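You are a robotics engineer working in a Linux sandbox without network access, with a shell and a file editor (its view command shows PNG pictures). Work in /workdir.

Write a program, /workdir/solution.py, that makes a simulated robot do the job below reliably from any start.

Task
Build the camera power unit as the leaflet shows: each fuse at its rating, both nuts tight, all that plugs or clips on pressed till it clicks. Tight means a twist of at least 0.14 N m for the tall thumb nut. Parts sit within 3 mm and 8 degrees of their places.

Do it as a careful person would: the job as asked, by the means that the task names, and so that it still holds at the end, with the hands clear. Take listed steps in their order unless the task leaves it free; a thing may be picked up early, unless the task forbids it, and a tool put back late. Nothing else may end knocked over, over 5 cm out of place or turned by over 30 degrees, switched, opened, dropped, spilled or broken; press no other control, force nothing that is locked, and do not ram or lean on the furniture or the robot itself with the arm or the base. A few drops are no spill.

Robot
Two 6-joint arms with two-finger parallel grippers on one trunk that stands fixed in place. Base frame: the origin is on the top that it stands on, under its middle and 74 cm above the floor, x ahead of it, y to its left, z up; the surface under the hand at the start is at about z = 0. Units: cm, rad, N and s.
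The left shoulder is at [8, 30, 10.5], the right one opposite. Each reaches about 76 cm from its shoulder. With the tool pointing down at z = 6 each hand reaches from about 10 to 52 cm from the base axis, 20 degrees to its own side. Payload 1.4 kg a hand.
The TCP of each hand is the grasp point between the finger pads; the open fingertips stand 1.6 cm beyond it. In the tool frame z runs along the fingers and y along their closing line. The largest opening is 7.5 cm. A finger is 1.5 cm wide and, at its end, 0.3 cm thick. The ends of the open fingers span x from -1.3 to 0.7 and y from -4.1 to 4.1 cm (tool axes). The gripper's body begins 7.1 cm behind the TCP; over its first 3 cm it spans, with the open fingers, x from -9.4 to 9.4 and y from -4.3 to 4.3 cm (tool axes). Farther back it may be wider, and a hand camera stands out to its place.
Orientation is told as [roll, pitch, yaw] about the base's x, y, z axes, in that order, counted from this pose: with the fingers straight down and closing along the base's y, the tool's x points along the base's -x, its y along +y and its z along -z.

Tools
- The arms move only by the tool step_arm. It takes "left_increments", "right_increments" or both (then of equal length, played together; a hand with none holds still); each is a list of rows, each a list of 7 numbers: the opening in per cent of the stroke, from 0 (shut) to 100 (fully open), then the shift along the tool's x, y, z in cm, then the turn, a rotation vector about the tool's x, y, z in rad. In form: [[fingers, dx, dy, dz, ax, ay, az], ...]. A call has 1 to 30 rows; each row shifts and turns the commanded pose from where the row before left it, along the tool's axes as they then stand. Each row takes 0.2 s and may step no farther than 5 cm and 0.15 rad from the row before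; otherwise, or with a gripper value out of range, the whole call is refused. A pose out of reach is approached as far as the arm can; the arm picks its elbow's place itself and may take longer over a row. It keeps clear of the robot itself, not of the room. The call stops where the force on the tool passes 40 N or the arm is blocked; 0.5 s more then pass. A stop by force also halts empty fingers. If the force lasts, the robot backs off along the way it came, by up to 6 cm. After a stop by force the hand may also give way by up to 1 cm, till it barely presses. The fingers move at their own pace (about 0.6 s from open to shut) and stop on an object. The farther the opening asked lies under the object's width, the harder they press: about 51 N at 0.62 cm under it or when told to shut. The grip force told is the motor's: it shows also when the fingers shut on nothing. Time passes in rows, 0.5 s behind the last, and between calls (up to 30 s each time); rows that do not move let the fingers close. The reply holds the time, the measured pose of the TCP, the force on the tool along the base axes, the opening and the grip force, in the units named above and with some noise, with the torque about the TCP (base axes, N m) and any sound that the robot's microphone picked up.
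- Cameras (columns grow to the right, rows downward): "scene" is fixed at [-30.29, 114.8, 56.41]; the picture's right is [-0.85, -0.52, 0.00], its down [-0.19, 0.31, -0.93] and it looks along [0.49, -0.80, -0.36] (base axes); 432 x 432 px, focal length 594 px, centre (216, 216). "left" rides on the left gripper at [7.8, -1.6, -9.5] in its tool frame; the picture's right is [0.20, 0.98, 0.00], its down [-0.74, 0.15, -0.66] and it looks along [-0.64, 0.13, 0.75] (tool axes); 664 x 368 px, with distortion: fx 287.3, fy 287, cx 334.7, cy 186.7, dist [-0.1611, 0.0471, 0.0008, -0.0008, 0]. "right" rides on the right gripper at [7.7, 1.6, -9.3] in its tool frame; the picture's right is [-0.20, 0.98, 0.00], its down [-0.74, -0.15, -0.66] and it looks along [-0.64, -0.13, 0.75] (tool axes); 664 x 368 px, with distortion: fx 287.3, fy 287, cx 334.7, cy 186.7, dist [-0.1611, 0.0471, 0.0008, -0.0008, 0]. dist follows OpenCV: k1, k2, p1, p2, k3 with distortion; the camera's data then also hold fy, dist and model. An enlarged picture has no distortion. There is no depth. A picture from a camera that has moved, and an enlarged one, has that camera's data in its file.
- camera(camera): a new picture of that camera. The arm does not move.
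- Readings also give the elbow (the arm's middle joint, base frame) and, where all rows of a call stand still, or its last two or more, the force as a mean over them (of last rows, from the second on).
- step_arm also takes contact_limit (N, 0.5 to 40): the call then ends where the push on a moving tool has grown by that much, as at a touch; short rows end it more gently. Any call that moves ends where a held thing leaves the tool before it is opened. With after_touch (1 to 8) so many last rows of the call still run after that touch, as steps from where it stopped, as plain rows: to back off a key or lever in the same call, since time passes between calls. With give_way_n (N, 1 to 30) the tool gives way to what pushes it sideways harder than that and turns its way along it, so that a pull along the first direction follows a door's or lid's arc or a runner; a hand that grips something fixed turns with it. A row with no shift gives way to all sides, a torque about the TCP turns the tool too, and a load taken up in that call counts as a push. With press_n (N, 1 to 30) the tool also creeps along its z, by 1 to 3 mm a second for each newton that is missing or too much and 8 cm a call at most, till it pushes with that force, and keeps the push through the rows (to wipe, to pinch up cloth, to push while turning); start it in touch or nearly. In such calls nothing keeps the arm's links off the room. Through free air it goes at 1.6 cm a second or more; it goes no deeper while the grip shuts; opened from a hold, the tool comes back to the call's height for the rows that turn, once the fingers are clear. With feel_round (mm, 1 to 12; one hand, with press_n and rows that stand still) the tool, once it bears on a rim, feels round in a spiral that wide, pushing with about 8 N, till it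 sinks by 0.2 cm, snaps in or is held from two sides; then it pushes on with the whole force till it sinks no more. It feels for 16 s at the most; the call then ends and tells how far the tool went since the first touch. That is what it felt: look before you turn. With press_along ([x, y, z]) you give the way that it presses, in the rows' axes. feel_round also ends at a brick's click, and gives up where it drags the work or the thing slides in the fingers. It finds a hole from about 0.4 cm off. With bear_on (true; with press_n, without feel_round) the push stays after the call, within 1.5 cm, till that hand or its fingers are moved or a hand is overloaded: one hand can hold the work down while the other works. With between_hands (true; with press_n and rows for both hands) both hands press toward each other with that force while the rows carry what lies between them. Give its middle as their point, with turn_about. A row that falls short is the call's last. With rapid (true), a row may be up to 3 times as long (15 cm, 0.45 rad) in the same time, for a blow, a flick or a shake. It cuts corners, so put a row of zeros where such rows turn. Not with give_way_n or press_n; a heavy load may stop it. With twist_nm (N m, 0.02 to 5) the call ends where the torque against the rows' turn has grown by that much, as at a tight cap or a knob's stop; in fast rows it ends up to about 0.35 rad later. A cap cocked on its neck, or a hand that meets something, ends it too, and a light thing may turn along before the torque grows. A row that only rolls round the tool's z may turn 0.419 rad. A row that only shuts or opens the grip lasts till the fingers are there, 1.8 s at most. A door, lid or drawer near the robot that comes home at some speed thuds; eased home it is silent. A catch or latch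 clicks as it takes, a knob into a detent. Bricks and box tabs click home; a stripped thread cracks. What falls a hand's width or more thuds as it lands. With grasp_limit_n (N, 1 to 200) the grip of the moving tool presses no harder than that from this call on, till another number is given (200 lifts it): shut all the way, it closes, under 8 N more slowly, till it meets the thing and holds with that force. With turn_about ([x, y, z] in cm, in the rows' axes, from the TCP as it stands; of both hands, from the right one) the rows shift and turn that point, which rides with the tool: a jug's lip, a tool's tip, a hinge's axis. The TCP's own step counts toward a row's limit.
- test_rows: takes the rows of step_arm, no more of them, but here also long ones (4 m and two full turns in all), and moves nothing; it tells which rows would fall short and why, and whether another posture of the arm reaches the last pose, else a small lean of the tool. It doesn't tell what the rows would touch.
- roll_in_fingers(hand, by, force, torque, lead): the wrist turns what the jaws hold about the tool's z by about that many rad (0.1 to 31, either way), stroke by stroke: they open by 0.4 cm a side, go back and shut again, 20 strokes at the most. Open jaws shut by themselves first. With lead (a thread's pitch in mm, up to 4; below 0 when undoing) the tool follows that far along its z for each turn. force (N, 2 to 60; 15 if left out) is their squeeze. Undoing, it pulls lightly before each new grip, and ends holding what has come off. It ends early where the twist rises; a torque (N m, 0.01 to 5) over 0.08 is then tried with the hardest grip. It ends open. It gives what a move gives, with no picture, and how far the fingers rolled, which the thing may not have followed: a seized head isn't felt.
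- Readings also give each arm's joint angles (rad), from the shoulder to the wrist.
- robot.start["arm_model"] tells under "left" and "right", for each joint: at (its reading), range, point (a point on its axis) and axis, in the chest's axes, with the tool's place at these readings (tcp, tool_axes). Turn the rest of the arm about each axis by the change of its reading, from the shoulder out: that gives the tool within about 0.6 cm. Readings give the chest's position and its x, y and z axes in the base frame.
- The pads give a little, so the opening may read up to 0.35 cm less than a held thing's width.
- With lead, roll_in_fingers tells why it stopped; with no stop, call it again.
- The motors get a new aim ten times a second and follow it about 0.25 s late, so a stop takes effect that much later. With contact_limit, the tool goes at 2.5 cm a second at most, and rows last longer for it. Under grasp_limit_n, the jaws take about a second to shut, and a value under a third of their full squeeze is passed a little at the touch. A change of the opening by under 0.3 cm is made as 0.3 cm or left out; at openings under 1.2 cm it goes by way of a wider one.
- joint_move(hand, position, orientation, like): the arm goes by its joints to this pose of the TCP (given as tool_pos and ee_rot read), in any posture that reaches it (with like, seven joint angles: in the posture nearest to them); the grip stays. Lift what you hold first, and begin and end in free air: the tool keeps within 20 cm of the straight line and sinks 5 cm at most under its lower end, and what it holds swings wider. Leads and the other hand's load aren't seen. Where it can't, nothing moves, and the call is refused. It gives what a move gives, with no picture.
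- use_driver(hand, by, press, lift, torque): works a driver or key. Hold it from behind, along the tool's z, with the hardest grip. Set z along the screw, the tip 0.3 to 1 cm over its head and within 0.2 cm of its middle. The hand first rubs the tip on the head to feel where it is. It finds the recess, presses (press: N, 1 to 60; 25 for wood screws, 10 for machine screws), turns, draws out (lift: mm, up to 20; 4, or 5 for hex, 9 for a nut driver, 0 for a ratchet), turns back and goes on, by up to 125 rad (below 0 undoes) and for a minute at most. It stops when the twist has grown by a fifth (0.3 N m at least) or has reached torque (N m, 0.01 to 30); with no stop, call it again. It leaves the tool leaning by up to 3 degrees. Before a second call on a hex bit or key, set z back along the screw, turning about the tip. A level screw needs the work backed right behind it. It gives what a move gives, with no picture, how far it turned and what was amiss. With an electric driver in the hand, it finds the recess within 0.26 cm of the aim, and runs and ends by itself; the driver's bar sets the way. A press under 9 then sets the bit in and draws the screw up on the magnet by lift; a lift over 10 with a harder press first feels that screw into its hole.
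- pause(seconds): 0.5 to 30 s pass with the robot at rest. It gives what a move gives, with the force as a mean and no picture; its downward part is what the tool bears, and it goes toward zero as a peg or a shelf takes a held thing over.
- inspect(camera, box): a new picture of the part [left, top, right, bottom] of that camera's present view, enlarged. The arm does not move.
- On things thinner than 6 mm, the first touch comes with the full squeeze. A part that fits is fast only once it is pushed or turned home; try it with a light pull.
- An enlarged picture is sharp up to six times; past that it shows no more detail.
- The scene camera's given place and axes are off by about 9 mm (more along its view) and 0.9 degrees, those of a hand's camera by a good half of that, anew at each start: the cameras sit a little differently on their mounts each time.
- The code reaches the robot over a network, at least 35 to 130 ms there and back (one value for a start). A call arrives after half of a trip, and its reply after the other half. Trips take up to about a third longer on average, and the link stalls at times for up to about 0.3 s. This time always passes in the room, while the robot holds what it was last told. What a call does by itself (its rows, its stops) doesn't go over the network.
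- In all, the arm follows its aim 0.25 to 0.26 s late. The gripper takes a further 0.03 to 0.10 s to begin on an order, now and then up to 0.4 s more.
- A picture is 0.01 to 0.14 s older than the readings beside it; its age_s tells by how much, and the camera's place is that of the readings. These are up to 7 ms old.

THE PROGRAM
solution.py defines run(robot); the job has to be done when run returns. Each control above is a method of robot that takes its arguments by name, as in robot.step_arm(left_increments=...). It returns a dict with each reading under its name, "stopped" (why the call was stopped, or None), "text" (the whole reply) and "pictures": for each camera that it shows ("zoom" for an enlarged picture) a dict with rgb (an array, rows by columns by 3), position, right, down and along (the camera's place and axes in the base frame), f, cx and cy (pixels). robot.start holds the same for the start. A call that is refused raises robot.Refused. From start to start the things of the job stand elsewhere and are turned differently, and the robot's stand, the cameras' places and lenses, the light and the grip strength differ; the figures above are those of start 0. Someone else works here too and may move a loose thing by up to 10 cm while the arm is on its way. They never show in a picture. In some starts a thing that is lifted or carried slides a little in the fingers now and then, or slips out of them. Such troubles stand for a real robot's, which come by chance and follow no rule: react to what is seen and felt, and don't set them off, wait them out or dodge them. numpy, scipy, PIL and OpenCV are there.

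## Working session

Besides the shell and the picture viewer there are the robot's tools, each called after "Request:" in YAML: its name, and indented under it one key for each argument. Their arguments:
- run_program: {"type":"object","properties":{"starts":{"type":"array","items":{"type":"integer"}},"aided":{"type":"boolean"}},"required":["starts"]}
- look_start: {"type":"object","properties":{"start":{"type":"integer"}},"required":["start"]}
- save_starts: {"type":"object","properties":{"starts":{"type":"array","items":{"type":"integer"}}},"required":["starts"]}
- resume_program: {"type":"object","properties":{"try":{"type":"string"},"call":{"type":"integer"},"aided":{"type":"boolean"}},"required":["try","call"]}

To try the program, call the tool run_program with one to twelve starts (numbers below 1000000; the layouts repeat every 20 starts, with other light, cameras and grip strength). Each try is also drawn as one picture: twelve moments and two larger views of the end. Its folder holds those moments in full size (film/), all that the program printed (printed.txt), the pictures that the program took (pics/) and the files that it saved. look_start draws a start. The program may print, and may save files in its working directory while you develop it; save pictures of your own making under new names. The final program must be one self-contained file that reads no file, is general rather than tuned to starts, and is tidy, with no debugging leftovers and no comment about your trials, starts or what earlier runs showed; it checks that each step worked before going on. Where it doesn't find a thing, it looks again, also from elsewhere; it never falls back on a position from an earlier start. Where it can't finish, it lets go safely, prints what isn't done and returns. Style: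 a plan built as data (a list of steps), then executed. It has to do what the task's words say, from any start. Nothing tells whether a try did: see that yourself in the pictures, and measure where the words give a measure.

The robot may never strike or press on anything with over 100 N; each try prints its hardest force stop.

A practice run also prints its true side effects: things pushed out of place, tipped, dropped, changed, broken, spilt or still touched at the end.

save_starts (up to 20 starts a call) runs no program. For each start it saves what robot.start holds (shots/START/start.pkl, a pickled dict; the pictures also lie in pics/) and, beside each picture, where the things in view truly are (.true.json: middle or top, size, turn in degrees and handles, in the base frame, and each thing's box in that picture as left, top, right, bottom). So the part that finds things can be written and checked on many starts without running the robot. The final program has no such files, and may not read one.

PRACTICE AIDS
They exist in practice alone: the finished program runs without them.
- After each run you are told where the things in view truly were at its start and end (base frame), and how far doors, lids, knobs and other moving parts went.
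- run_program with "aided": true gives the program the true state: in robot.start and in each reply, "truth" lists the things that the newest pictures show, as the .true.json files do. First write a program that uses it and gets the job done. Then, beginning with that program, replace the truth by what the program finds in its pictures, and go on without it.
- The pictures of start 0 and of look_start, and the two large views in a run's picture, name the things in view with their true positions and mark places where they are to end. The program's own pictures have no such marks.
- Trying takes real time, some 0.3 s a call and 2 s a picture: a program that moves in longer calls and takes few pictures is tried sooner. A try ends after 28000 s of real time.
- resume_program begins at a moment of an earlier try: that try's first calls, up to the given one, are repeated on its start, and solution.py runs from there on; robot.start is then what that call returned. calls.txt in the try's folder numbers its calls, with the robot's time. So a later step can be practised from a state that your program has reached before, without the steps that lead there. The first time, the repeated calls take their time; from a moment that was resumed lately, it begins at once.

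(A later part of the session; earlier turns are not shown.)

```bash
mkdir -p /workdir/dev; cd /workdir; cat > dev/kin.py <<'EOF'
import numpy as np, cv2
from scipy.spatial.transform import Rotation as Rot
R0=np.diag([-1.,1,-1])
def rv2R(v): return cv2.Rodrigues(np.asarray(v,float))[0]
def R2rv(R): return Rot.from_matrix(R).as_rotvec()
def T(R=np.eye(3),p=(0,0,0)):
    M=np.eye(4);M[:3,:3]=R;M[:3,3]=p;return M
def inv(M): return T(M[:3,:3].T,-M[:3,:3].T@M[:3,3])
def rpy(r,p,y): return Rot.from_euler('xyz',[r,p,y]).as_matrix()@R0
def pose(r,h): return T(rpy(*r[h+'_ee_rot']),r[h+'_tool_pos'])
J=[0,1,3,4,5,6]
class Kin:
    def __init__(s,start,h):
        m=start['arm_model'][h];c=np.array(start['chest position'])
        s.at=np.array(m['at'])[J];s.rng=np.array(m['range'])[J]
        s.pt=np.array(m['point'])[J]+c;s.ax=np.array(m['axis'])[J];s.ax/=np.linalg.norm(s.ax,axis=1)[:,None]
        u,_,v=np.linalg.svd(np.array(m['tool_axes']).T)
        s.tool=T(u@v,np.array(m['tcp'])+c)
    def fk(s,q,full=False):
        M=np.eye(4);P=[];A=[]
        for i in range(6):
            P.append(M[:3,:3]@s.pt[i]+M[:3,3]);A.append(M[:3,:3]@s.ax[i])
            R=rv2R(s.ax[i]*(q[i]-s.at[i]));M=M@T(R,s.pt[i]-R@s.pt[i])
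        M=M@s.tool
        return (M,np.array(P),np.array(A)) if full else M
    def ik(s,G,q=None,n=60):
        q=s.at.copy() if q is None else np.array(q,float)
        for _ in range(n):
            M,P,A=s.fk(q,True)
            e=np.r_[G[:3,3]-M[:3,3],20*R2rv(G[:3,:3]@M[:3,:3].T)]
            if np.abs(e).max()<0.005: return q
            Jm=np.vstack([np.cross(A,M[:3,3]-P).T,20*A.T])
            d=np.linalg.solve(Jm.T@Jm+0.5*np.eye(6),Jm.T@e)
            q=q+d/max(1,np.abs(d).max()/0.4)
        return None
    def margin(s,q): return -9 if q is None else np.minimum(q-s.rng[:,0],s.rng[:,1]-q).min()
EOF
cat > /tmp/t.py <<'EOF'
import sys;sys.path.insert(0,'/workdir/dev')
from kin import *
import pickle
np.set_printoptions(precision=2,suppress=True,linewidth=200)
st=pickle.load(open('/workdir/shots/4/start.pkl','rb'))
K=Kin(st,'left')
print(K.fk([0.637, 0.054, 1.367, 1.155, 1.749, 0.279]), T(rpy(-0.005, -0.59, -0.302),[36.01, 9.98, 23.99]))
# max z with tool down, by radius & pitch
for pitch in (0.6,0.3,0,-0.3,-0.6,-0.9,-1.2,-1.5):
    print('pitch',pitch)
    for x in (14,20,26,32,38,44,50,56,62):
        zs=[z for z in range(0,45,1) if K.margin(K.ik(T(rpy(0,pitch,0),[x,30,z])))>0.01]
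        print('  ',x,(min(zs),max(zs)) if zs else None,end='')
    print()
EOF
python3 /tmp/t.py
```

```text
[[-0.79  0.3   0.53 36.  ]
 [ 0.25  0.95 -0.17  9.96]
 [-0.56 -0.   -0.83 23.95]
 [ 0.    0.    0.    1.  ]] [[-0.79  0.3   0.53 36.01]
 [ 0.25  0.95 -0.17  9.98]
 [-0.56 -0.   -0.83 23.99]
 [ 0.    0.    0.    1.  ]]
pitch 0.6
   14 (0, 9)   20 (0, 8)   26 (0, 6)   32 (0, 2)   38 None   44 None   50 None   56 None   62 None
pitch 0.3
   14 (0, 11)   20 (0, 12)   26 (0, 12)   32 (0, 10)   38 (0, 7)   44 (0, 0)   50 None   56 None   62 None
pitch 0
   14 (0, 13)   20 (0, 16)   26 (0, 17)   32 (0, 17)   38 (0, 15)   44 (0, 12)   50 (0, 6)   56 None   62 None
pitch -0.3
   14 (0, 16)   20 (0, 21)   26 (0, 23)   32 (0, 24)   38 (0, 24)   44 (0, 22)   50 (0, 18)   56 (0, 11)   62 None
pitch -0.6
   14 (1, 21)   20 (0, 27)   26 (0, 30)   32 (0, 32)   38 (0, 32)   44 (0, 31)   50 (0, 28)   56 (0, 23)   62 (0, 15)
pitch -0.9
   14 (13, 29)   20 (6, 35)   26 (1, 39)   32 (0, 40)   38 (0, 40)   44 (0, 39)   50 (0, 36)   56 (0, 32)   62 (0, 27)
pitch -1.2
   14 (22, 40)   20 None   26 (8, 44)   32 (6, 44)   38 (0, 44)   44 (0, 44)   50 (0, 44)   56 (0, 41)   62 (0, 37)
pitch -1.5
   14 (30, 44)   20 (27, 44)   26 (20, 44)   32 (14, 44)   38 (11, 44)   44 (6, 44)   50 (3, 44)   56 (0, 44)   62 (0, 44)
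```

```bash
cd /workdir; cat > dev/ex.py <<'EOF'
from kin import *
import pickle
np.set_printoptions(precision=2,suppress=True,linewidth=200)
class Ex:
    def __init__(s,robot):
        s.robot=robot;s.r=robot.start
        st=robot.start if 'arm_model' in robot.start else pickle.load(open('/workdir/shots/4/start.pkl','rb'))
        s.K={h:Kin(st,h) for h in ('left','right')}
        s.cmd={h:pose(s.r,h) for h in ('left','right')};s.g={h:100 for h in s.cmd}
    def q(s,h): return np.array(s.r[h+'_joint angles'])[J]
    def go(s,h,G,g=None,**kw):
        if g is not None: s.g[h]=g
        K=s.K[h];q0=K.ik(s.cmd[h],s.q(h));q1=K.ik(G,s.q(h))
        if K.margin(q1)<0: print('UNREACHABLE',h,G[:3,3]);return s.r
        A=s.cmd[h]
        n=int(max(np.linalg.norm(G[:3,3]-A[:3,3])/2.5,np.linalg.norm(R2rv(A[:3,:3].T@G[:3,:3]))/0.1,np.abs(q1-q0).max()/0.1))+1
        rows=[]
        for i in range(1,n+1):
            B=K.fk(q0+(q1-q0)*i/n);D=inv(A)@B;A=B
            rows.append([s.g[h],*map(float,D[:3,3]),*map(float,R2rv(D[:3,:3]))])
        s.cmd[h]=A
        for i in range(0,n,30):
            s.r=s.robot.step_arm(**{h+'_increments':rows[i:i+30]},**kw)
        D=inv(G)@pose(s.r,h)
        print(h,G[:3,3],'err',D[:3,3],np.degrees(R2rv(D[:3,:3])),s.r['stopped'],[l for l in s.r['text'].split('\n') if 'reach' in l])
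        return s.r
    def cam(s,h):
        s.r=s.robot.camera(camera=h);return s.r['pictures'][h]
    def zoom(s,h,c,pt,w):
        d=np.array(pt)-c['position']
        x,y=d@c['right']/(d@c['along']),d@c['down']/(d@c['along'])
        r2=x*x+y*y;k=1+c['dist'][0]*r2+c['dist'][1]*r2*r2
        u,v=c['cx']+c['f']*x*k,c['cy']+c['f']*y*k
        u=np.clip(u,w,664-w);v=np.clip(v,w*.55,368-w*.55)
        return s.robot.inspect(camera=h,box=[int(u-w),int(v-w*.55),int(u+w),int(v+w*.55)])['pictures']['zoom']
EOF
cat > solution.py <<'EOF'
import sys;sys.path.insert(0,'/workdir/dev')
from ex import *
def run(robot):
    E=Ex(robot)
    E.go('left',T(rpy(0,-0.9,0),[44,20,27]))
    for y in (11,-2,-15):
      h='left' if y>-10 else 'right'
      if h=='right':
          E.go('left',T(rpy(0,-0.6,0),[36,26,24]))
          E.go('right',T(rpy(0,-0.9,0),[44,-25,27]))
      E.go(h,T(rpy(0,-1.2,0),[52,y,30]))
      c=E.cam(h)
      for z in (19,12,5):
        x=63.3+(z-13.3)*0.36
        E.zoom(h,c,[x,y,z],110)
    E.go('right',T(rpy(0,-0.5,0),[38,-30,22]))
    E.go('left',T(rpy(0,-0.3,-0.6),[36,4,14]))
    c=E.cam('left')
    for p in ([41,5,1],[41,-3,1],[41,-10,1],[35,5,1],[35,-3,1],[35,-10,1]):
        E.zoom('left',c,p,70)
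    E.go('left',T(rpy(0,0,-0.3),[30,1,10]))
    c=E.cam('left')
    for p in ([32,5,1],[32,-3,1],[32,-10,1]):
        E.zoom('left',c,p,90)
EOF
```

```text
(no output)
```

Request:
run_program:
  starts: [4]
  aided: true

```text
start 4: the program crashed; ended at 5 s after 6 calls; force stops 0; side effects: none; picture: runs/005_start4/film.png
truly, at the start (base frame, cm): supply module middle [48.1, 23.0, 2.3], turned -178.0 degrees; standby block battery middle [45.5, -22.0, 3.5], turned -90.0 degrees; purple blade fuse middle [36.0, 21.0, 1.9], turned -90.0 degrees; terminal block middle [20.0, 6.3, 0.6], turned -133.0 degrees; red blade fuse middle [36.9, 32.4, 1.2], turned -82.0 degrees; terminal block middle [18.5, 10.9, 0.6], turned -7.0 degrees; grey blade fuse middle [32.5, 13.3, 1.2], turned 158.0 degrees; terminal block middle [24.4, 23.8, 0.9], turned 81.0 degrees; orange blade fuse middle [36.0, 25.5, 1.9], turned -90.0 degrees; terminal block middle [46.1, 16.0, 1.5], turned -27.0 degrees; fuse guard middle [29.0, -27.5, 2.4], turned -90.0 degrees; plug-in relay middle [31.2, -18.3, 2.0], turned -85.0 degrees; round buzzer middle [41.6, -30.3, 1.9], turned 35.0 degrees; tamper contact middle [41.7, -43.8, 0.6], turned -93.0 degrees; tall thumb nut middle [49.8, 6.4, 1.8], turned 13.0 degrees; tall thumb nut middle [39.4, 17.7, 1.8], turned -87.0 degrees
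truly, at the end (base frame, cm): supply module middle [48.1, 23.0, 2.3], turned -178.0 degrees; standby block battery middle [45.5, -22.0, 3.5], turned -90.0 degrees; terminal block middle [20.0, 6.3, 0.6], turned -133.0 degrees; red blade fuse middle [36.9, 32.4, 1.2], turned -82.0 degrees; terminal block middle [18.5, 10.9, 0.6], turned -7.0 degrees; grey blade fuse middle [32.5, 13.3, 1.2], turned 158.0 degrees; terminal block middle [24.4, 23.8, 0.9], turned 81.0 degrees; fuse guard middle [29.0, -27.5, 2.4], turned -90.0 degrees; plug-in relay middle [31.2, -18.3, 2.0], turned -85.0 degrees; round buzzer middle [41.6, -30.3, 1.9], turned 35.0 degrees; tamper contact middle [41.7, -43.8, 0.6], turned -93.0 degrees; tall thumb nut middle [49.8, 6.4, 1.8], turned 13.0 degrees; battery clip middle [51.3, -32.8, 2.1], turned 146.0 degrees; power unit leaflet middle [63.3, -2.0, 13.3], turned -90.0 degrees; blue job board middle [39.0, -2.0, 1.1], turned -90.0 degrees; power unit chassis middle [36.5, -2.0, 2.1], turned -90.0 degrees
left [44. 20. 27.] err [-0.11 -0.04  0.08] [ 0.03  0.46 -0.07] None []
left [52. 11. 30.] err [ 0.08  0.33 -0.15] [-0.06  0.34 -0.29] None []
Traceback (most recent call last):
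  File "solution.py", line 11, in run
    E.go(h,T(rpy(0,-1.2,0),[52,y,30]))
    ~~~~^^^^^^^^^^^^^^^^^^^^^^^^^^^^^^
  File "/workdir/dev/ex.py", line 13, in go
    K=s.K[h];q0=K.ik(s.cmd[h],s.q(h));q1=K.ik(G,s.q(h))
                              ~~~^^^
  File "/workdir/dev/ex.py", line 10, in q
    def q(s,h): return np.array(s.r[h+'_joint angles'])[J]
                                ~~~^^^^^^^^^^^^^^^^^^^
KeyError: 'left_joint angles'
```

```bash
cd /workdir; sed -i "s/s.r=s.robot.camera(camera=h);return s.r\['pictures'\]\[h\]/s.c=s.robot.camera(camera=h);return s.c['pictures'][h]/" dev/ex.py; echo "    print({k:v for k,v in E.c.items() if k not in ('pictures','truth')})" >> solution.py
```

```text
(no output)
```

Request:
run_program:
  starts: [4]
  aided: true

```text
start 4: the program ran to its end; ended at 23 s after 32 calls; force stops 0; side effects: none; picture: runs/006_start4/film.png
truly, at the start (base frame, cm): supply module middle [48.1, 23.0, 2.3], turned -178.0 degrees; standby block battery middle [45.5, -22.0, 3.5], turned -90.0 degrees; purple blade fuse middle [36.0, 21.0, 1.9], turned -90.0 degrees; terminal block middle [20.0, 6.3, 0.6], turned -133.0 degrees; red blade fuse middle [36.9, 32.4, 1.2], turned -82.0 degrees; terminal block middle [18.5, 10.9, 0.6], turned -7.0 degrees; grey blade fuse middle [32.5, 13.3, 1.2], turned 158.0 degrees; terminal block middle [24.4, 23.8, 0.9], turned 81.0 degrees; orange blade fuse middle [36.0, 25.5, 1.9], turned -90.0 degrees; terminal block middle [46.1, 16.0, 1.5], turned -27.0 degrees; fuse guard middle [29.0, -27.5, 2.4], turned -90.0 degrees; plug-in relay middle [31.2, -18.3, 2.0], turned -85.0 degrees; round buzzer middle [41.6, -30.3, 1.9], turned 35.0 degrees; tamper contact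 middle [41.7, -43.8, 0.6], turned -93.0 degrees; tall thumb nut middle [49.8, 6.4, 1.8], turned 13.0 degrees; tall thumb nut middle [39.4, 17.7, 1.8], turned -87.0 degrees
truly, at the end (base frame, cm): supply module middle [48.1, 23.0, 2.3], turned -178.0 degrees; standby block battery middle [45.5, -22.0, 3.5], turned -90.0 degrees; purple blade fuse middle [36.0, 21.0, 1.9], turned -90.0 degrees; terminal block middle [20.0, 6.3, 0.6], turned -133.0 degrees; red blade fuse middle [36.9, 32.4, 1.2], turned -82.0 degrees; terminal block middle [18.5, 10.9, 0.6], turned -7.0 degrees; grey blade fuse middle [32.5, 13.3, 1.2], turned 158.0 degrees; orange blade fuse middle [36.0, 25.5, 1.9], turned -90.0 degrees; terminal block middle [46.1, 16.0, 1.5], turned -27.0 degrees; fuse guard middle [29.0, -27.5, 2.4], turned -90.0 degrees; plug-in relay middle [31.2, -18.3, 2.0], turned -85.0 degrees; round buzzer middle [41.6, -30.3, 1.9], turned 35.0 degrees; tamper contact middle [41.7, -43.8, 0.6], turned -93.0 degrees; tall thumb nut middle [49.8, 6.4, 1.8], turned 13.0 degrees; tall thumb nut middle [39.4, 17.7, 1.8], turned -87.0 degrees; battery clip middle [51.3, -32.8, 2.1], turned 146.0 degrees
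left [44. 20. 27.] err [-0.1  -0.04  0.06] [0.04 0.46 0.04] None []
left [52. 11. 30.] err [ 0.19  0.14 -0.12] [ 0.13  0.57 -0.06] None []
left [52. -2. 30.] err [-0.02  0.1  -0.16] [0.23 0.06 0.02] None []
left [36. 26. 24.] err [-0.23  0.    0.02] [-0.28 -0.34 -0.24] None []
right [ 44. -25.  27.] err [ 0.01  0.02 -0.11] [-0.31  0.29 -0.25] None []
right [ 52. -15.  30.] err [ 0.12 -0.16 -0.17] [-0.28 -0.17 -0.04] None []
right [ 38. -30.  22.] err [-0.1   0.12 -0.  ] [ 0.06 -0.34  0.1 ] None []
left [36.  4. 14.] err [ 0.04  0.15 -0.01] [-0.41  0.   -0.38] None []
left [30.  1. 10.] err [-0.06  0.18 -0.08] [-0.29 -0.4  -0.  ] None []
{'stopped': None, 'text': 'taken', 'taken': ''}
```

```bash
cd /workdir; ls runs/006_start4/pics/*.png; cat > dev/mont.py <<'EOF'
import sys
from PIL import Image, ImageDraw
def mont(files,out,cols=2,rot=True,scale=1):
    ims=[Image.open(f).convert('RGB') for f in files]
    w=int(max(i.width for i in ims)*scale);h=int(max(i.height for i in ims)*scale)
    W=Image.new('RGB',(w*cols,h*((len(ims)+cols-1)//cols)))
    for j,(im,f) in enumerate(zip(ims,files)):
        if rot: im=im.rotate(180)
        if scale!=1: im=im.resize((int(im.width*scale),int(im.height*scale)),Image.LANCZOS)
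        ImageDraw.Draw(im).text((3,3),f.split('/')[-1],fill=(255,0,255))
        W.paste(im,((j%cols)*w,(j//cols)*h))
    W.save(out)
if __name__=='__main__':
    mont(sys.argv[5:],sys.argv[1],int(sys.argv[2]),bool(int(sys.argv[3])),float(sys.argv[4]))
EOF
Z=$(ls runs/006_start4/pics/*zoom.png); python3 dev/mont.py v/a.png 3 1 1 $(echo "$Z" | awk 'NR<=9' | awk '{a[NR]=$0} END{for(i=1;i<=3;i++)for(j=0;j<3;j++)print a[i+3*j]}'); python3 dev/mont.py v/b.png 3 1 1 $(echo "$Z" | awk 'NR>9')
```

```text
runs/006_start4/pics/000_left.png
runs/006_start4/pics/000_right.png
runs/006_start4/pics/000_scene.png
runs/006_start4/pics/003_left.png
runs/006_start4/pics/004_zoom.png
runs/006_start4/pics/005_zoom.png
runs/006_start4/pics/006_zoom.png
runs/006_start4/pics/009_left.png
runs/006_start4/pics/010_zoom.png
runs/006_start4/pics/011_zoom.png
runs/006_start4/pics/012_zoom.png
runs/006_start4/pics/017_right.png
runs/006_start4/pics/018_zoom.png
runs/006_start4/pics/019_zoom.png
runs/006_start4/pics/020_zoom.png
runs/006_start4/pics/024_left.png
runs/006_start4/pics/025_zoom.png
runs/006_start4/pics/026_zoom.png
runs/006_start4/pics/027_zoom.png
runs/006_start4/pics/028_zoom.png
runs/006_start4/pics/029_zoom.png
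runs/006_start4/pics/030_zoom.png
runs/006_start4/pics/032_left.png
runs/006_start4/pics/033_zoom.png
runs/006_start4/pics/034_zoom.png
runs/006_start4/pics/035_zoom.png
```

View /workdir/v/a.png

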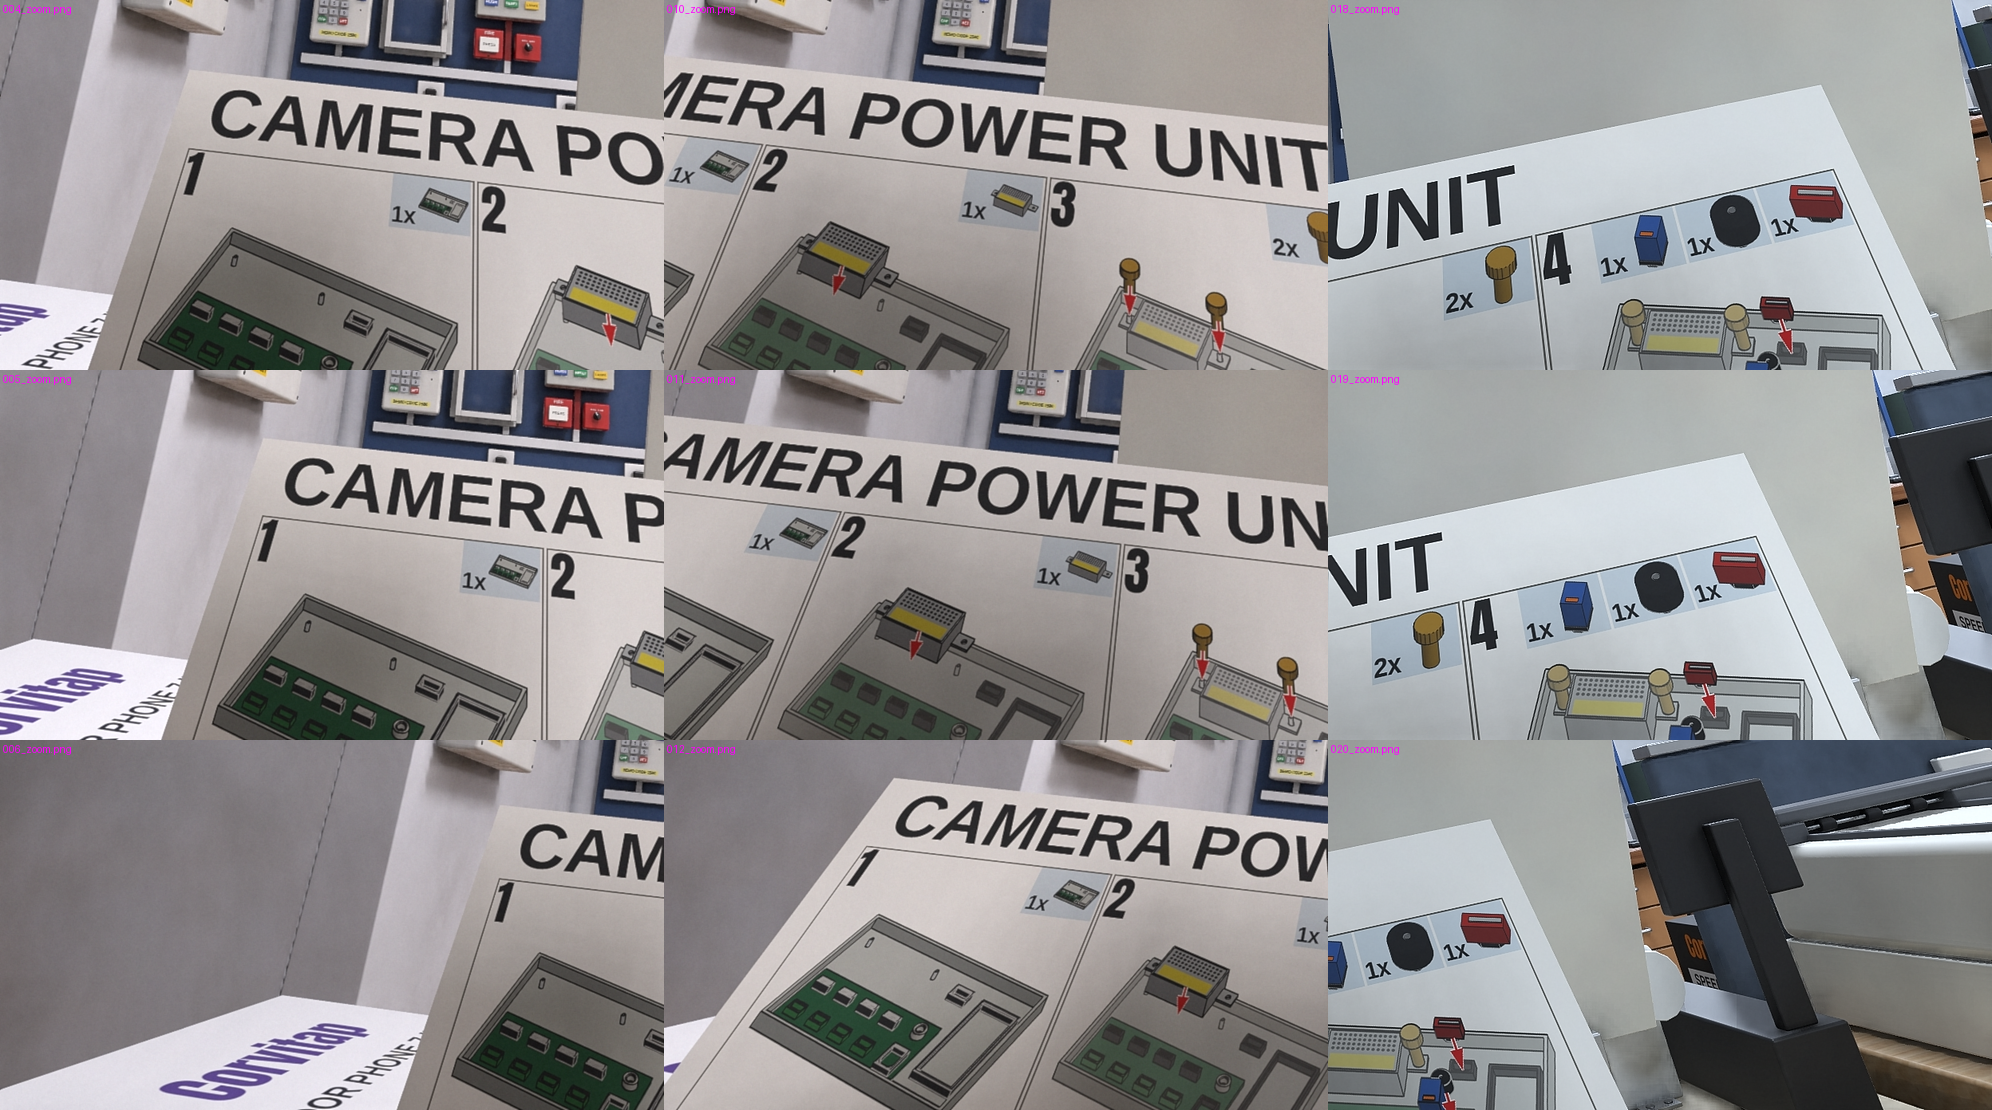

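View /workdir/v/b.png

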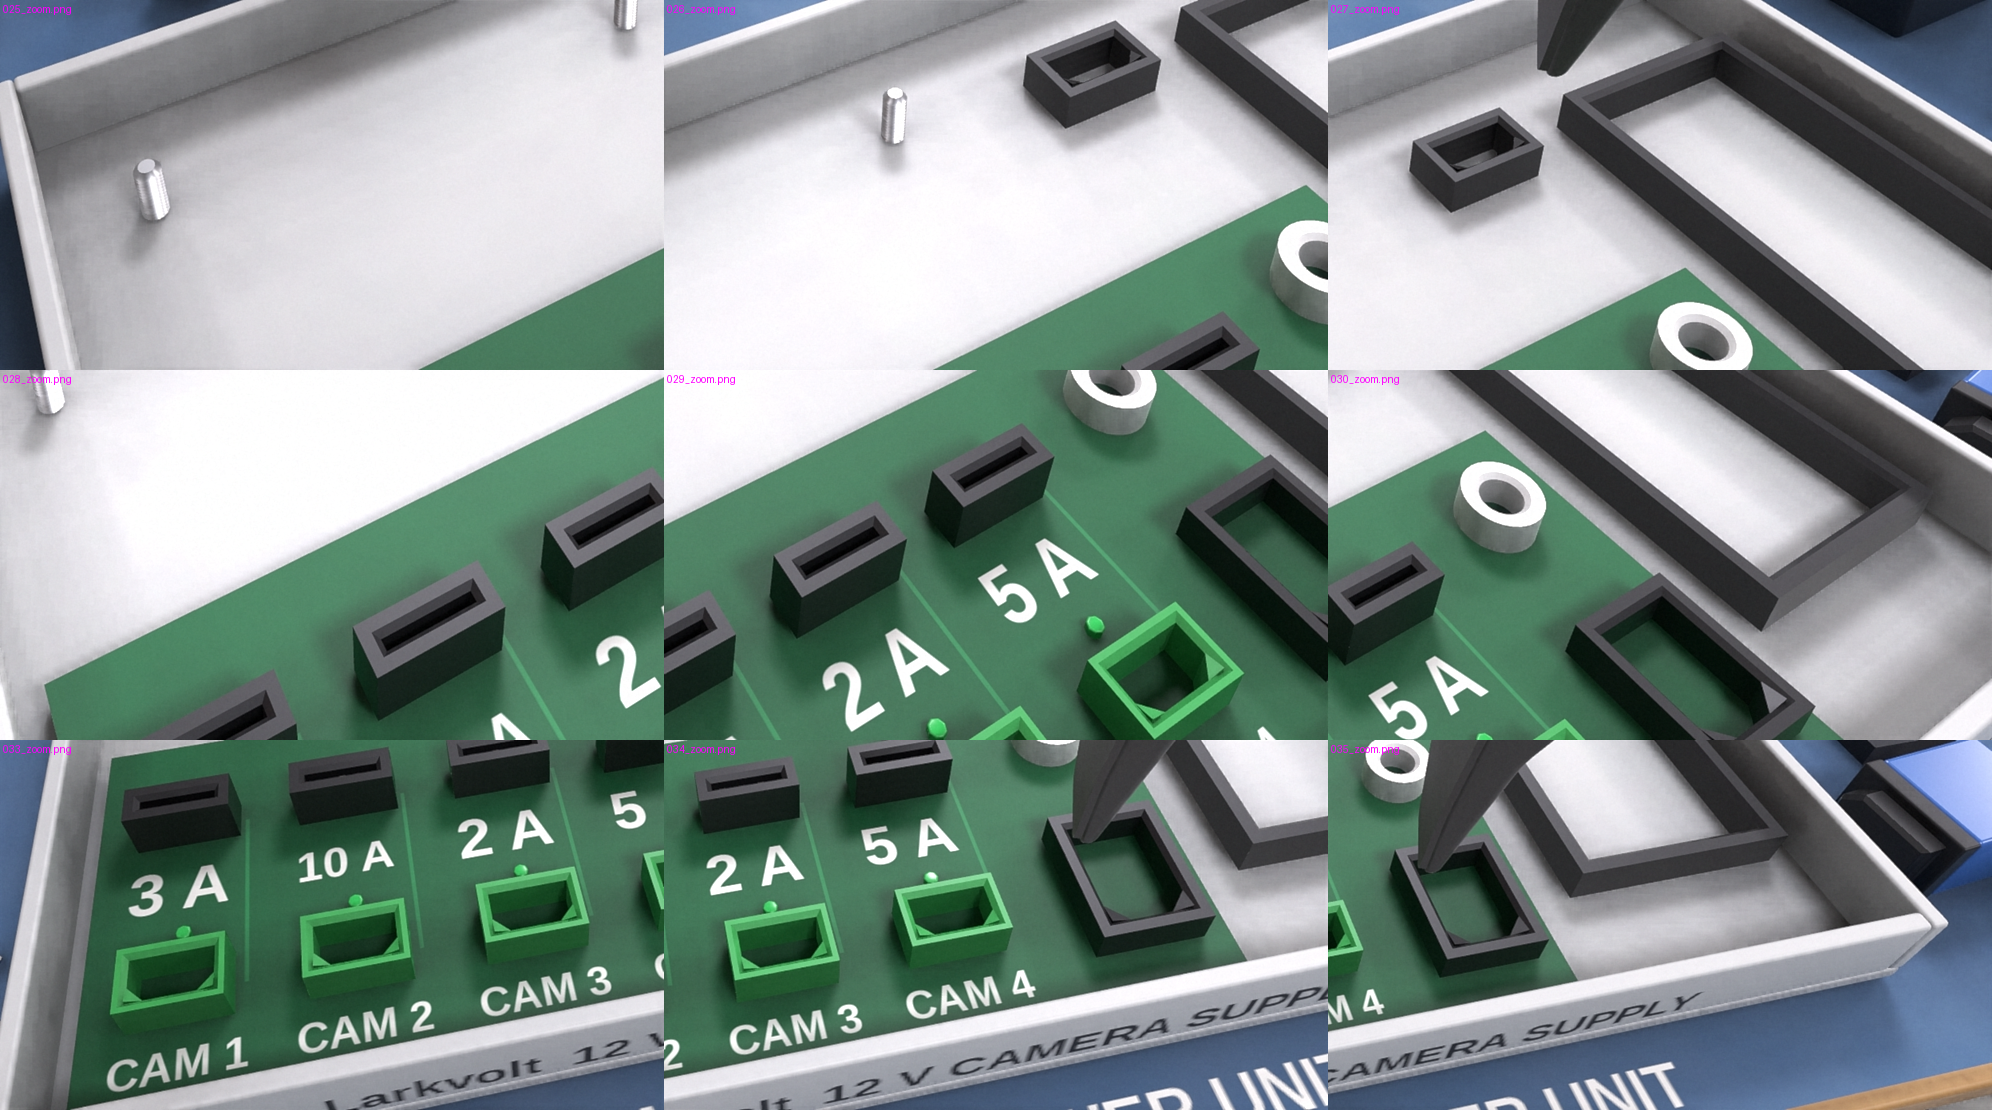

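```bash
cd /workdir; cat > solution.py <<'EOF'
import sys;sys.path.insert(0,'/workdir/dev')
from ex import *
def run(robot):
    E=Ex(robot)
    E.go('left',T(rpy(0,-0.6,0),[44,20,22]))
    for y in (11,-2,-15):
      h='left' if y>-10 else 'right'
      if h=='right':
          E.go('left',T(rpy(0,-0.6,0),[36,26,24]))
          E.go('right',T(rpy(0,-0.6,0),[44,-25,22]))
      E.go(h,T(rpy(0,-0.65,0),[52,y,17]),g=100)
      c=E.cam(h)
      for z in (17,11,4.5):
        x=63.3+(z-13.3)*0.36
        E.zoom(h,c,[x,y,z],110)
EOF
```

```text
(no output)
```

Request:
run_program:
  starts: [4]
  aided: true

```text
start 4: the program ran to its end; ended at 12 s after 17 calls; force stops 0; side effects: none; picture: runs/007_start4/film.png
truly, at the start (base frame, cm): supply module middle [48.1, 23.0, 2.3], turned -178.0 degrees; standby block battery middle [45.5, -22.0, 3.5], turned -90.0 degrees; purple blade fuse middle [36.0, 21.0, 1.9], turned -90.0 degrees; terminal block middle [20.0, 6.3, 0.6], turned -133.0 degrees; red blade fuse middle [36.9, 32.4, 1.2], turned -82.0 degrees; terminal block middle [18.5, 10.9, 0.6], turned -7.0 degrees; grey blade fuse middle [32.5, 13.3, 1.2], turned 158.0 degrees; terminal block middle [24.4, 23.8, 0.9], turned 81.0 degrees; orange blade fuse middle [36.0, 25.5, 1.9], turned -90.0 degrees; terminal block middle [46.1, 16.0, 1.5], turned -27.0 degrees; fuse guard middle [29.0, -27.5, 2.4], turned -90.0 degrees; plug-in relay middle [31.2, -18.3, 2.0], turned -85.0 degrees; round buzzer middle [41.6, -30.3, 1.9], turned 35.0 degrees; tamper contact middle [41.7, -43.8, 0.6], turned -93.0 degrees; tall thumb nut middle [49.8, 6.4, 1.8], turned 13.0 degrees; tall thumb nut middle [39.4, 17.7, 1.8], turned -87.0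 degrees
truly, at the end (base frame, cm): supply module middle [48.1, 23.0, 2.3], turned -178.0 degrees; standby block battery middle [45.5, -22.0, 3.5], turned -90.0 degrees; purple blade fuse middle [36.0, 21.0, 1.9], turned -90.0 degrees; terminal block middle [20.0, 6.3, 0.6], turned -133.0 degrees; terminal block middle [18.5, 10.9, 0.6], turned -7.0 degrees; grey blade fuse middle [32.5, 13.3, 1.2], turned 158.0 degrees; terminal block middle [24.4, 23.8, 0.9], turned 81.0 degrees; orange blade fuse middle [36.0, 25.5, 1.9], turned -90.0 degrees; terminal block middle [46.1, 16.0, 1.5], turned -27.0 degrees; fuse guard middle [29.0, -27.5, 2.4], turned -90.0 degrees; plug-in relay middle [31.2, -18.3, 2.0], turned -85.0 degrees; round buzzer middle [41.6, -30.3, 1.9], turned 35.0 degrees; tall thumb nut middle [49.8, 6.4, 1.8], turned 13.0 degrees; tall thumb nut middle [39.4, 17.7, 1.8], turned -87.0 degrees; battery clip middle [51.3, -32.8, 2.1], turned 146.0 degrees; power unit leaflet middle [63.3, -2.0, 13.3], turned -90.0 degrees
left [44. 20. 22.] err [0.11 0.06 0.08] [0.33 0.69 0.24] None []
left [52. 11. 17.] err [ 0.18  0.16 -0.13] [0.08 0.46 0.41] None []
UNREACHABLE left [52. -2. 17.]
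left [36. 26. 24.] err [-0.1  -0.11  0.05] [-0.02 -0.11 -0.19] None []
right [ 44. -25.  22.] err [ 0.03 -0.02  0.04] [-0.13  0.46 -0.19] None []
right [ 52. -15.  17.] err [ 0.17 -0.06 -0.16] [-0.1   0.46 -0.14] None []
```

```bash
cd /workdir; Z=$(ls runs/007_start4/pics/*zoom.png); python3 dev/mont.py v/a.png 3 1 1 $(echo "$Z" | awk 'NR<=9' | awk '{a[NR]=$0} END{for(i=1;i<=3;i++)for(j=0;j<3;j++)print a[i+3*j]}')
```

```text
(no output)
```

View /workdir/v/a.png

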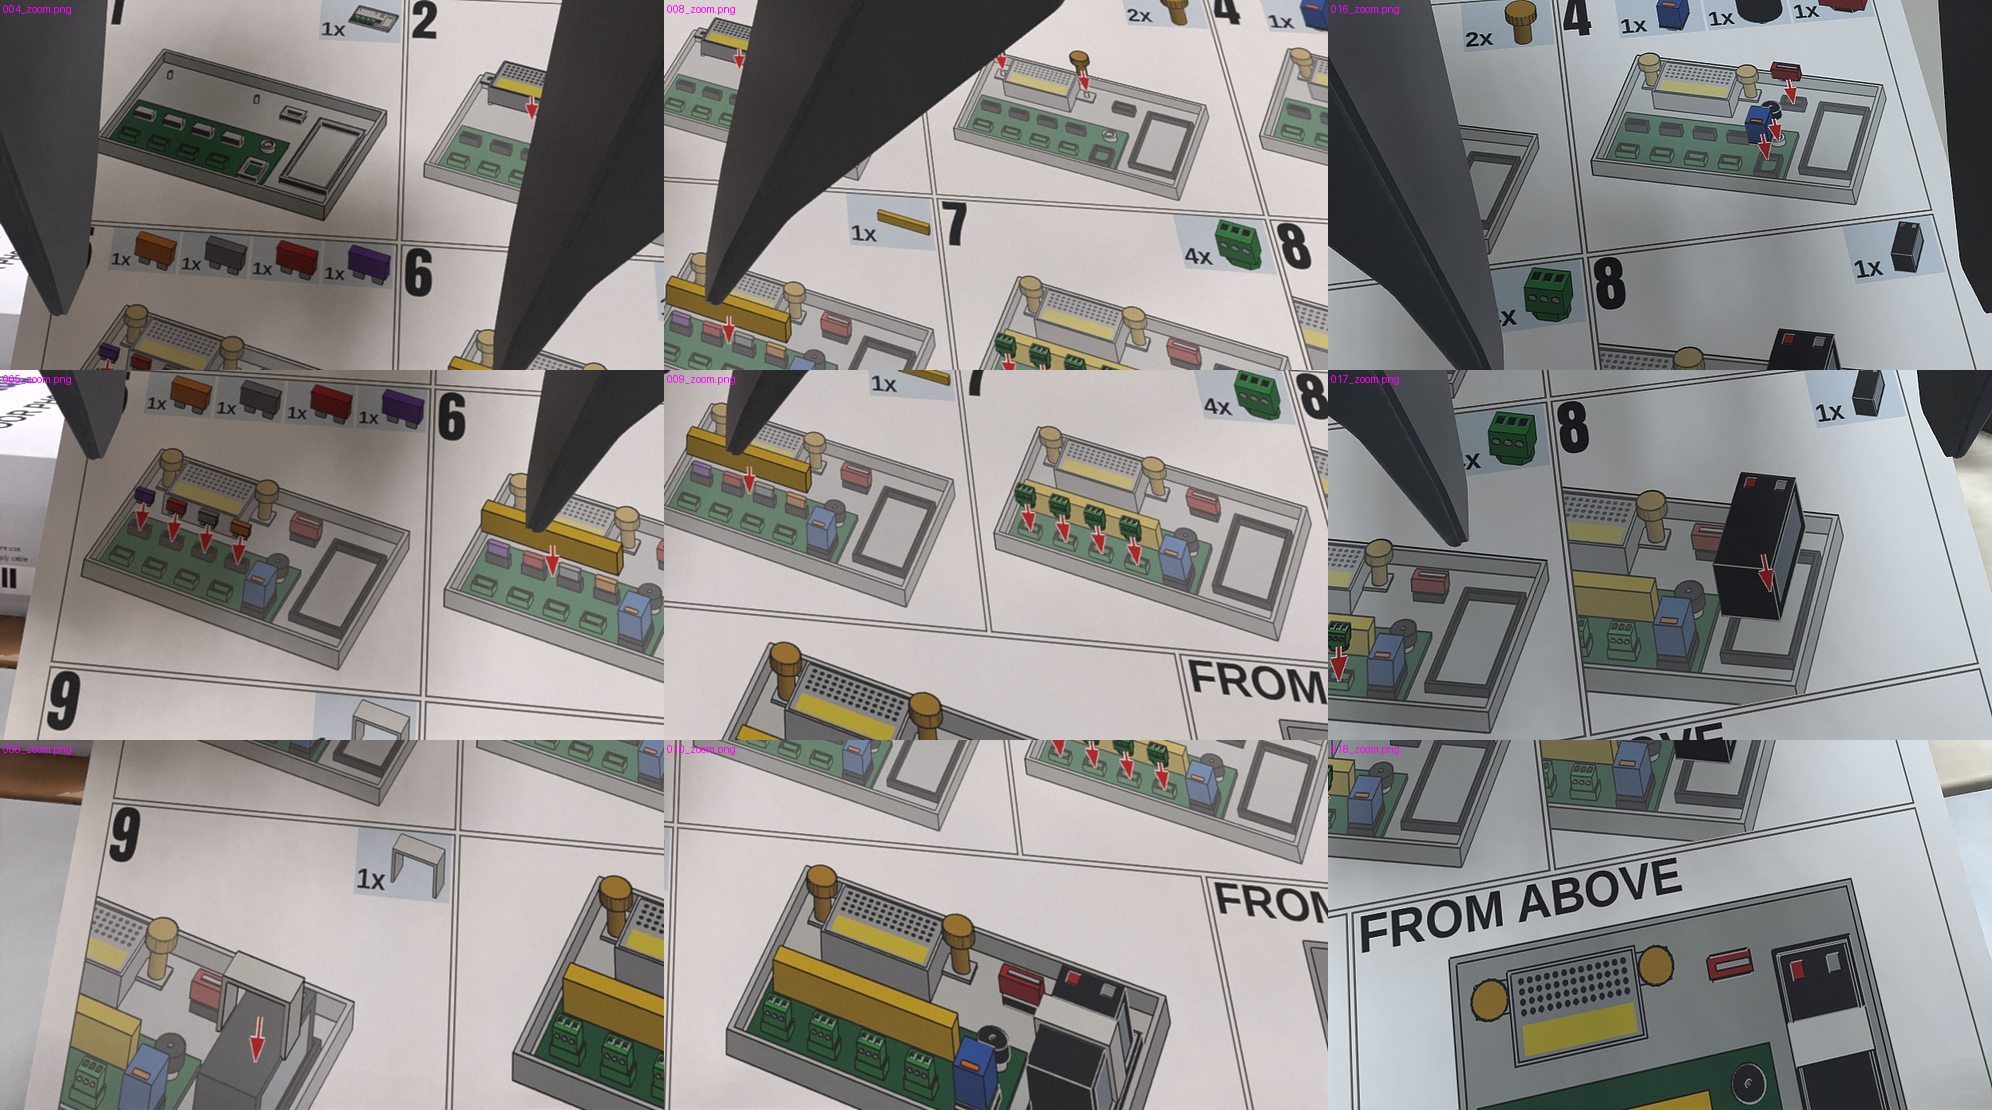

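```bash
cd /workdir; cat >> dev/ex.py <<'EOF'
    def zoomd(s,h,c,pt,size):
        d=np.linalg.norm(np.array(pt)-c['position'])
        return s.zoom(h,c,pt,max(40,min(300,c['f']*size/d)))
    def look(s,h,pt,dist,elev,az,tries=True):
        """put the camera at dist from pt, looking along azimuth az, elev below the horizon"""
        K=s.K[h]
        c=np.array([7.8,-1.6 if h=='left' else 1.6,-9.5])
        v=np.array([np.cos(az)*np.cos(elev),np.sin(az)*np.cos(elev),-np.sin(elev)])
        for dp in (0.35,0.5,0.2,0.0):
            R=rpy(0,elev-dp-0.85,az)
            G=T(R,np.array(pt)-dist*v-R@c)
            if G[2,3]>7 and K.margin(K.ik(G))>0.02:
                s.go(h,G);return True
        print('no view',pt,dist,elev,az);return False
EOF
cat > solution.py <<'EOF'
import sys;sys.path.insert(0,'/workdir/dev')
from ex import *
def run(robot):
    E=Ex(robot)
    E.go('left',T(rpy(0,0,0),[30,12,14]))
    E.go('right',T(rpy(0,-0.6,0.5),[32,-25,22]))
    E.go('right',T(rpy(0,-0.7,1.4),[30,-12,17]))
    def shots():
        c=E.cam('right');P=pose(E.r,'left')
        print(P)
        E.zoomd('right',c,(P@[-1,0,-8,1])[:3],24)
        E.zoomd('right',c,(P@[0,0,-2,1])[:3],8)
    shots()
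    E.go('left',T(rpy(0,0,0),[30,12,14]),g=0);shots()
    E.go('left',T(rpy(0,0,1.2),[30,12,14]),g=100);shots()
    E.go('left',T(rpy(0,0,1.2),[30,12,14]),g=25);shots()
    E.go('left',T(rpy(0,-1.3,-1.4),[30,6,20]),g=100);shots()
    for g in (100,50,25,0):
        E.go('left',T(rpy(0,-0.3,0),[30,16,14]),g=g)
        robot.pause(seconds=0.6)
        c=E.cam('left');E.zoomd('left',c,pose(E.r,'left')[:3,3],5)
EOF
```

```text
(no output)
```

Request:
run_program:
  starts: [4]
  aided: true

```text
start 4: the program ran to its end; ended at 33 s after 38 calls; force stops 0; side effects: none; picture: runs/008_start4/film.png
truly, at the start (base frame, cm): supply module middle [48.1, 23.0, 2.3], turned -178.0 degrees; standby block battery middle [45.5, -22.0, 3.5], turned -90.0 degrees; purple blade fuse middle [36.0, 21.0, 1.9], turned -90.0 degrees; terminal block middle [20.0, 6.3, 0.6], turned -133.0 degrees; red blade fuse middle [36.9, 32.4, 1.2], turned -82.0 degrees; terminal block middle [18.5, 10.9, 0.6], turned -7.0 degrees; grey blade fuse middle [32.5, 13.3, 1.2], turned 158.0 degrees; terminal block middle [24.4, 23.8, 0.9], turned 81.0 degrees; orange blade fuse middle [36.0, 25.5, 1.9], turned -90.0 degrees; terminal block middle [46.1, 16.0, 1.5], turned -27.0 degrees; fuse guard middle [29.0, -27.5, 2.4], turned -90.0 degrees; plug-in relay middle [31.2, -18.3, 2.0], turned -85.0 degrees; round buzzer middle [41.6, -30.3, 1.9], turned 35.0 degrees; tamper contact middle [41.7, -43.8, 0.6], turned -93.0 degrees; tall thumb nut middle [49.8, 6.4, 1.8], turned 13.0 degrees; tall thumb nut middle [39.4, 17.7, 1.8], turned -87.0 degrees
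truly, at the end (base frame, cm): supply module middle [48.1, 23.0, 2.3], turned -178.0 degrees; standby block battery middle [45.5, -22.0, 3.5], turned -90.0 degrees; purple blade fuse middle [36.0, 21.0, 1.9], turned -90.0 degrees; terminal block middle [20.0, 6.3, 0.6], turned -133.0 degrees; red blade fuse middle [36.9, 32.4, 1.2], turned -82.0 degrees; terminal block middle [18.5, 10.9, 0.6], turned -7.0 degrees; grey blade fuse middle [32.5, 13.3, 1.2], turned 158.0 degrees; terminal block middle [24.4, 23.8, 0.9], turned 81.0 degrees; orange blade fuse middle [36.0, 25.5, 1.9], turned -90.0 degrees; terminal block middle [46.1, 16.0, 1.5], turned -27.0 degrees; fuse guard middle [29.0, -27.5, 2.4], turned -90.0 degrees; tall thumb nut middle [49.8, 6.4, 1.8], turned 13.0 degrees; tall thumb nut middle [39.4, 17.7, 1.8], turned -87.0 degrees; power unit chassis middle [36.5, -2.0, 2.1], turned -90.0 degrees; blue job board middle [39.0, -2.0, 1.1], turned -90.0 degrees; power unit leaflet middle [63.3, -2.0, 13.3], turned -90.0 degrees
left [30. 12. 14.] err [-0.26 -0.01 -0.05] [0.29 0.11 0.06] None []
right [ 32. -25.  22.] err [ 0.03 -0.17 -0.14] [0.03 0.17 0.38] None []
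right [ 30. -12.  17.] err [ 0.05 -0.03 -0.16] [ 0.14 -0.    0.31] None []
[[-1.    0.   -0.   30.26]
 [ 0.    1.   -0.   12.  ]
 [ 0.   -0.   -1.   14.04]
 [ 0.    0.    0.    1.  ]]
left [30. 12. 14.] err [-0.22  0.   -0.04] [0.11 0.11 0.17] None []
[[-1.    0.   -0.   30.22]
 [ 0.    1.   -0.   12.  ]
 [ 0.   -0.   -1.   14.04]
 [ 0.    0.    0.    1.  ]]
left [30. 12. 14.] err [ 0.2  -0.08  0.04] [-0.23  0.17  0.57] None []
[[-0.37 -0.93 -0.   30.  ]
 [-0.93  0.37 -0.   11.79]
 [ 0.    0.   -1.   13.96]
 [ 0.    0.    0.    1.  ]]
left [30. 12. 14.] err [ 0.1  -0.04  0.09] [-0.4   0.11  0.23] None []
[[-0.37 -0.93 -0.01 30.  ]
 [-0.93  0.37  0.   11.89]
 [ 0.    0.01 -1.   13.91]
 [ 0.    0.    0.    1.  ]]
left [30.  6. 20.] err [ 0.02 -0.04  0.04] [ 0.06  0.16 -0.46] None []
[[-0.05  0.99  0.16 29.97]
 [ 0.26  0.17 -0.95  5.96]
 [-0.96 -0.01 -0.27 19.97]
 [ 0.    0.    0.    1.  ]]
left [30. 16. 14.] err [ 0.24 -0.01 -0.01] [-0.05 -0.    0.22] None []
left [30. 16. 14.] err [ 0.17 -0.01 -0.04] [ 0.15 -0.11  0.11] None []
left [30. 16. 14.] err [ 0.17  0.   -0.04] [ 0.15 -0.11  0.11] None []
left [30. 16. 14.] err [ 0.16  0.01 -0.03] [ 0.15 -0.11  0.11] None []
```

```bash
cd /workdir; Z=$(ls runs/008_start4/pics/*zoom.png); python3 dev/mont.py v/a.png 3 1 1 $Z
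```

```text
(no output)
```

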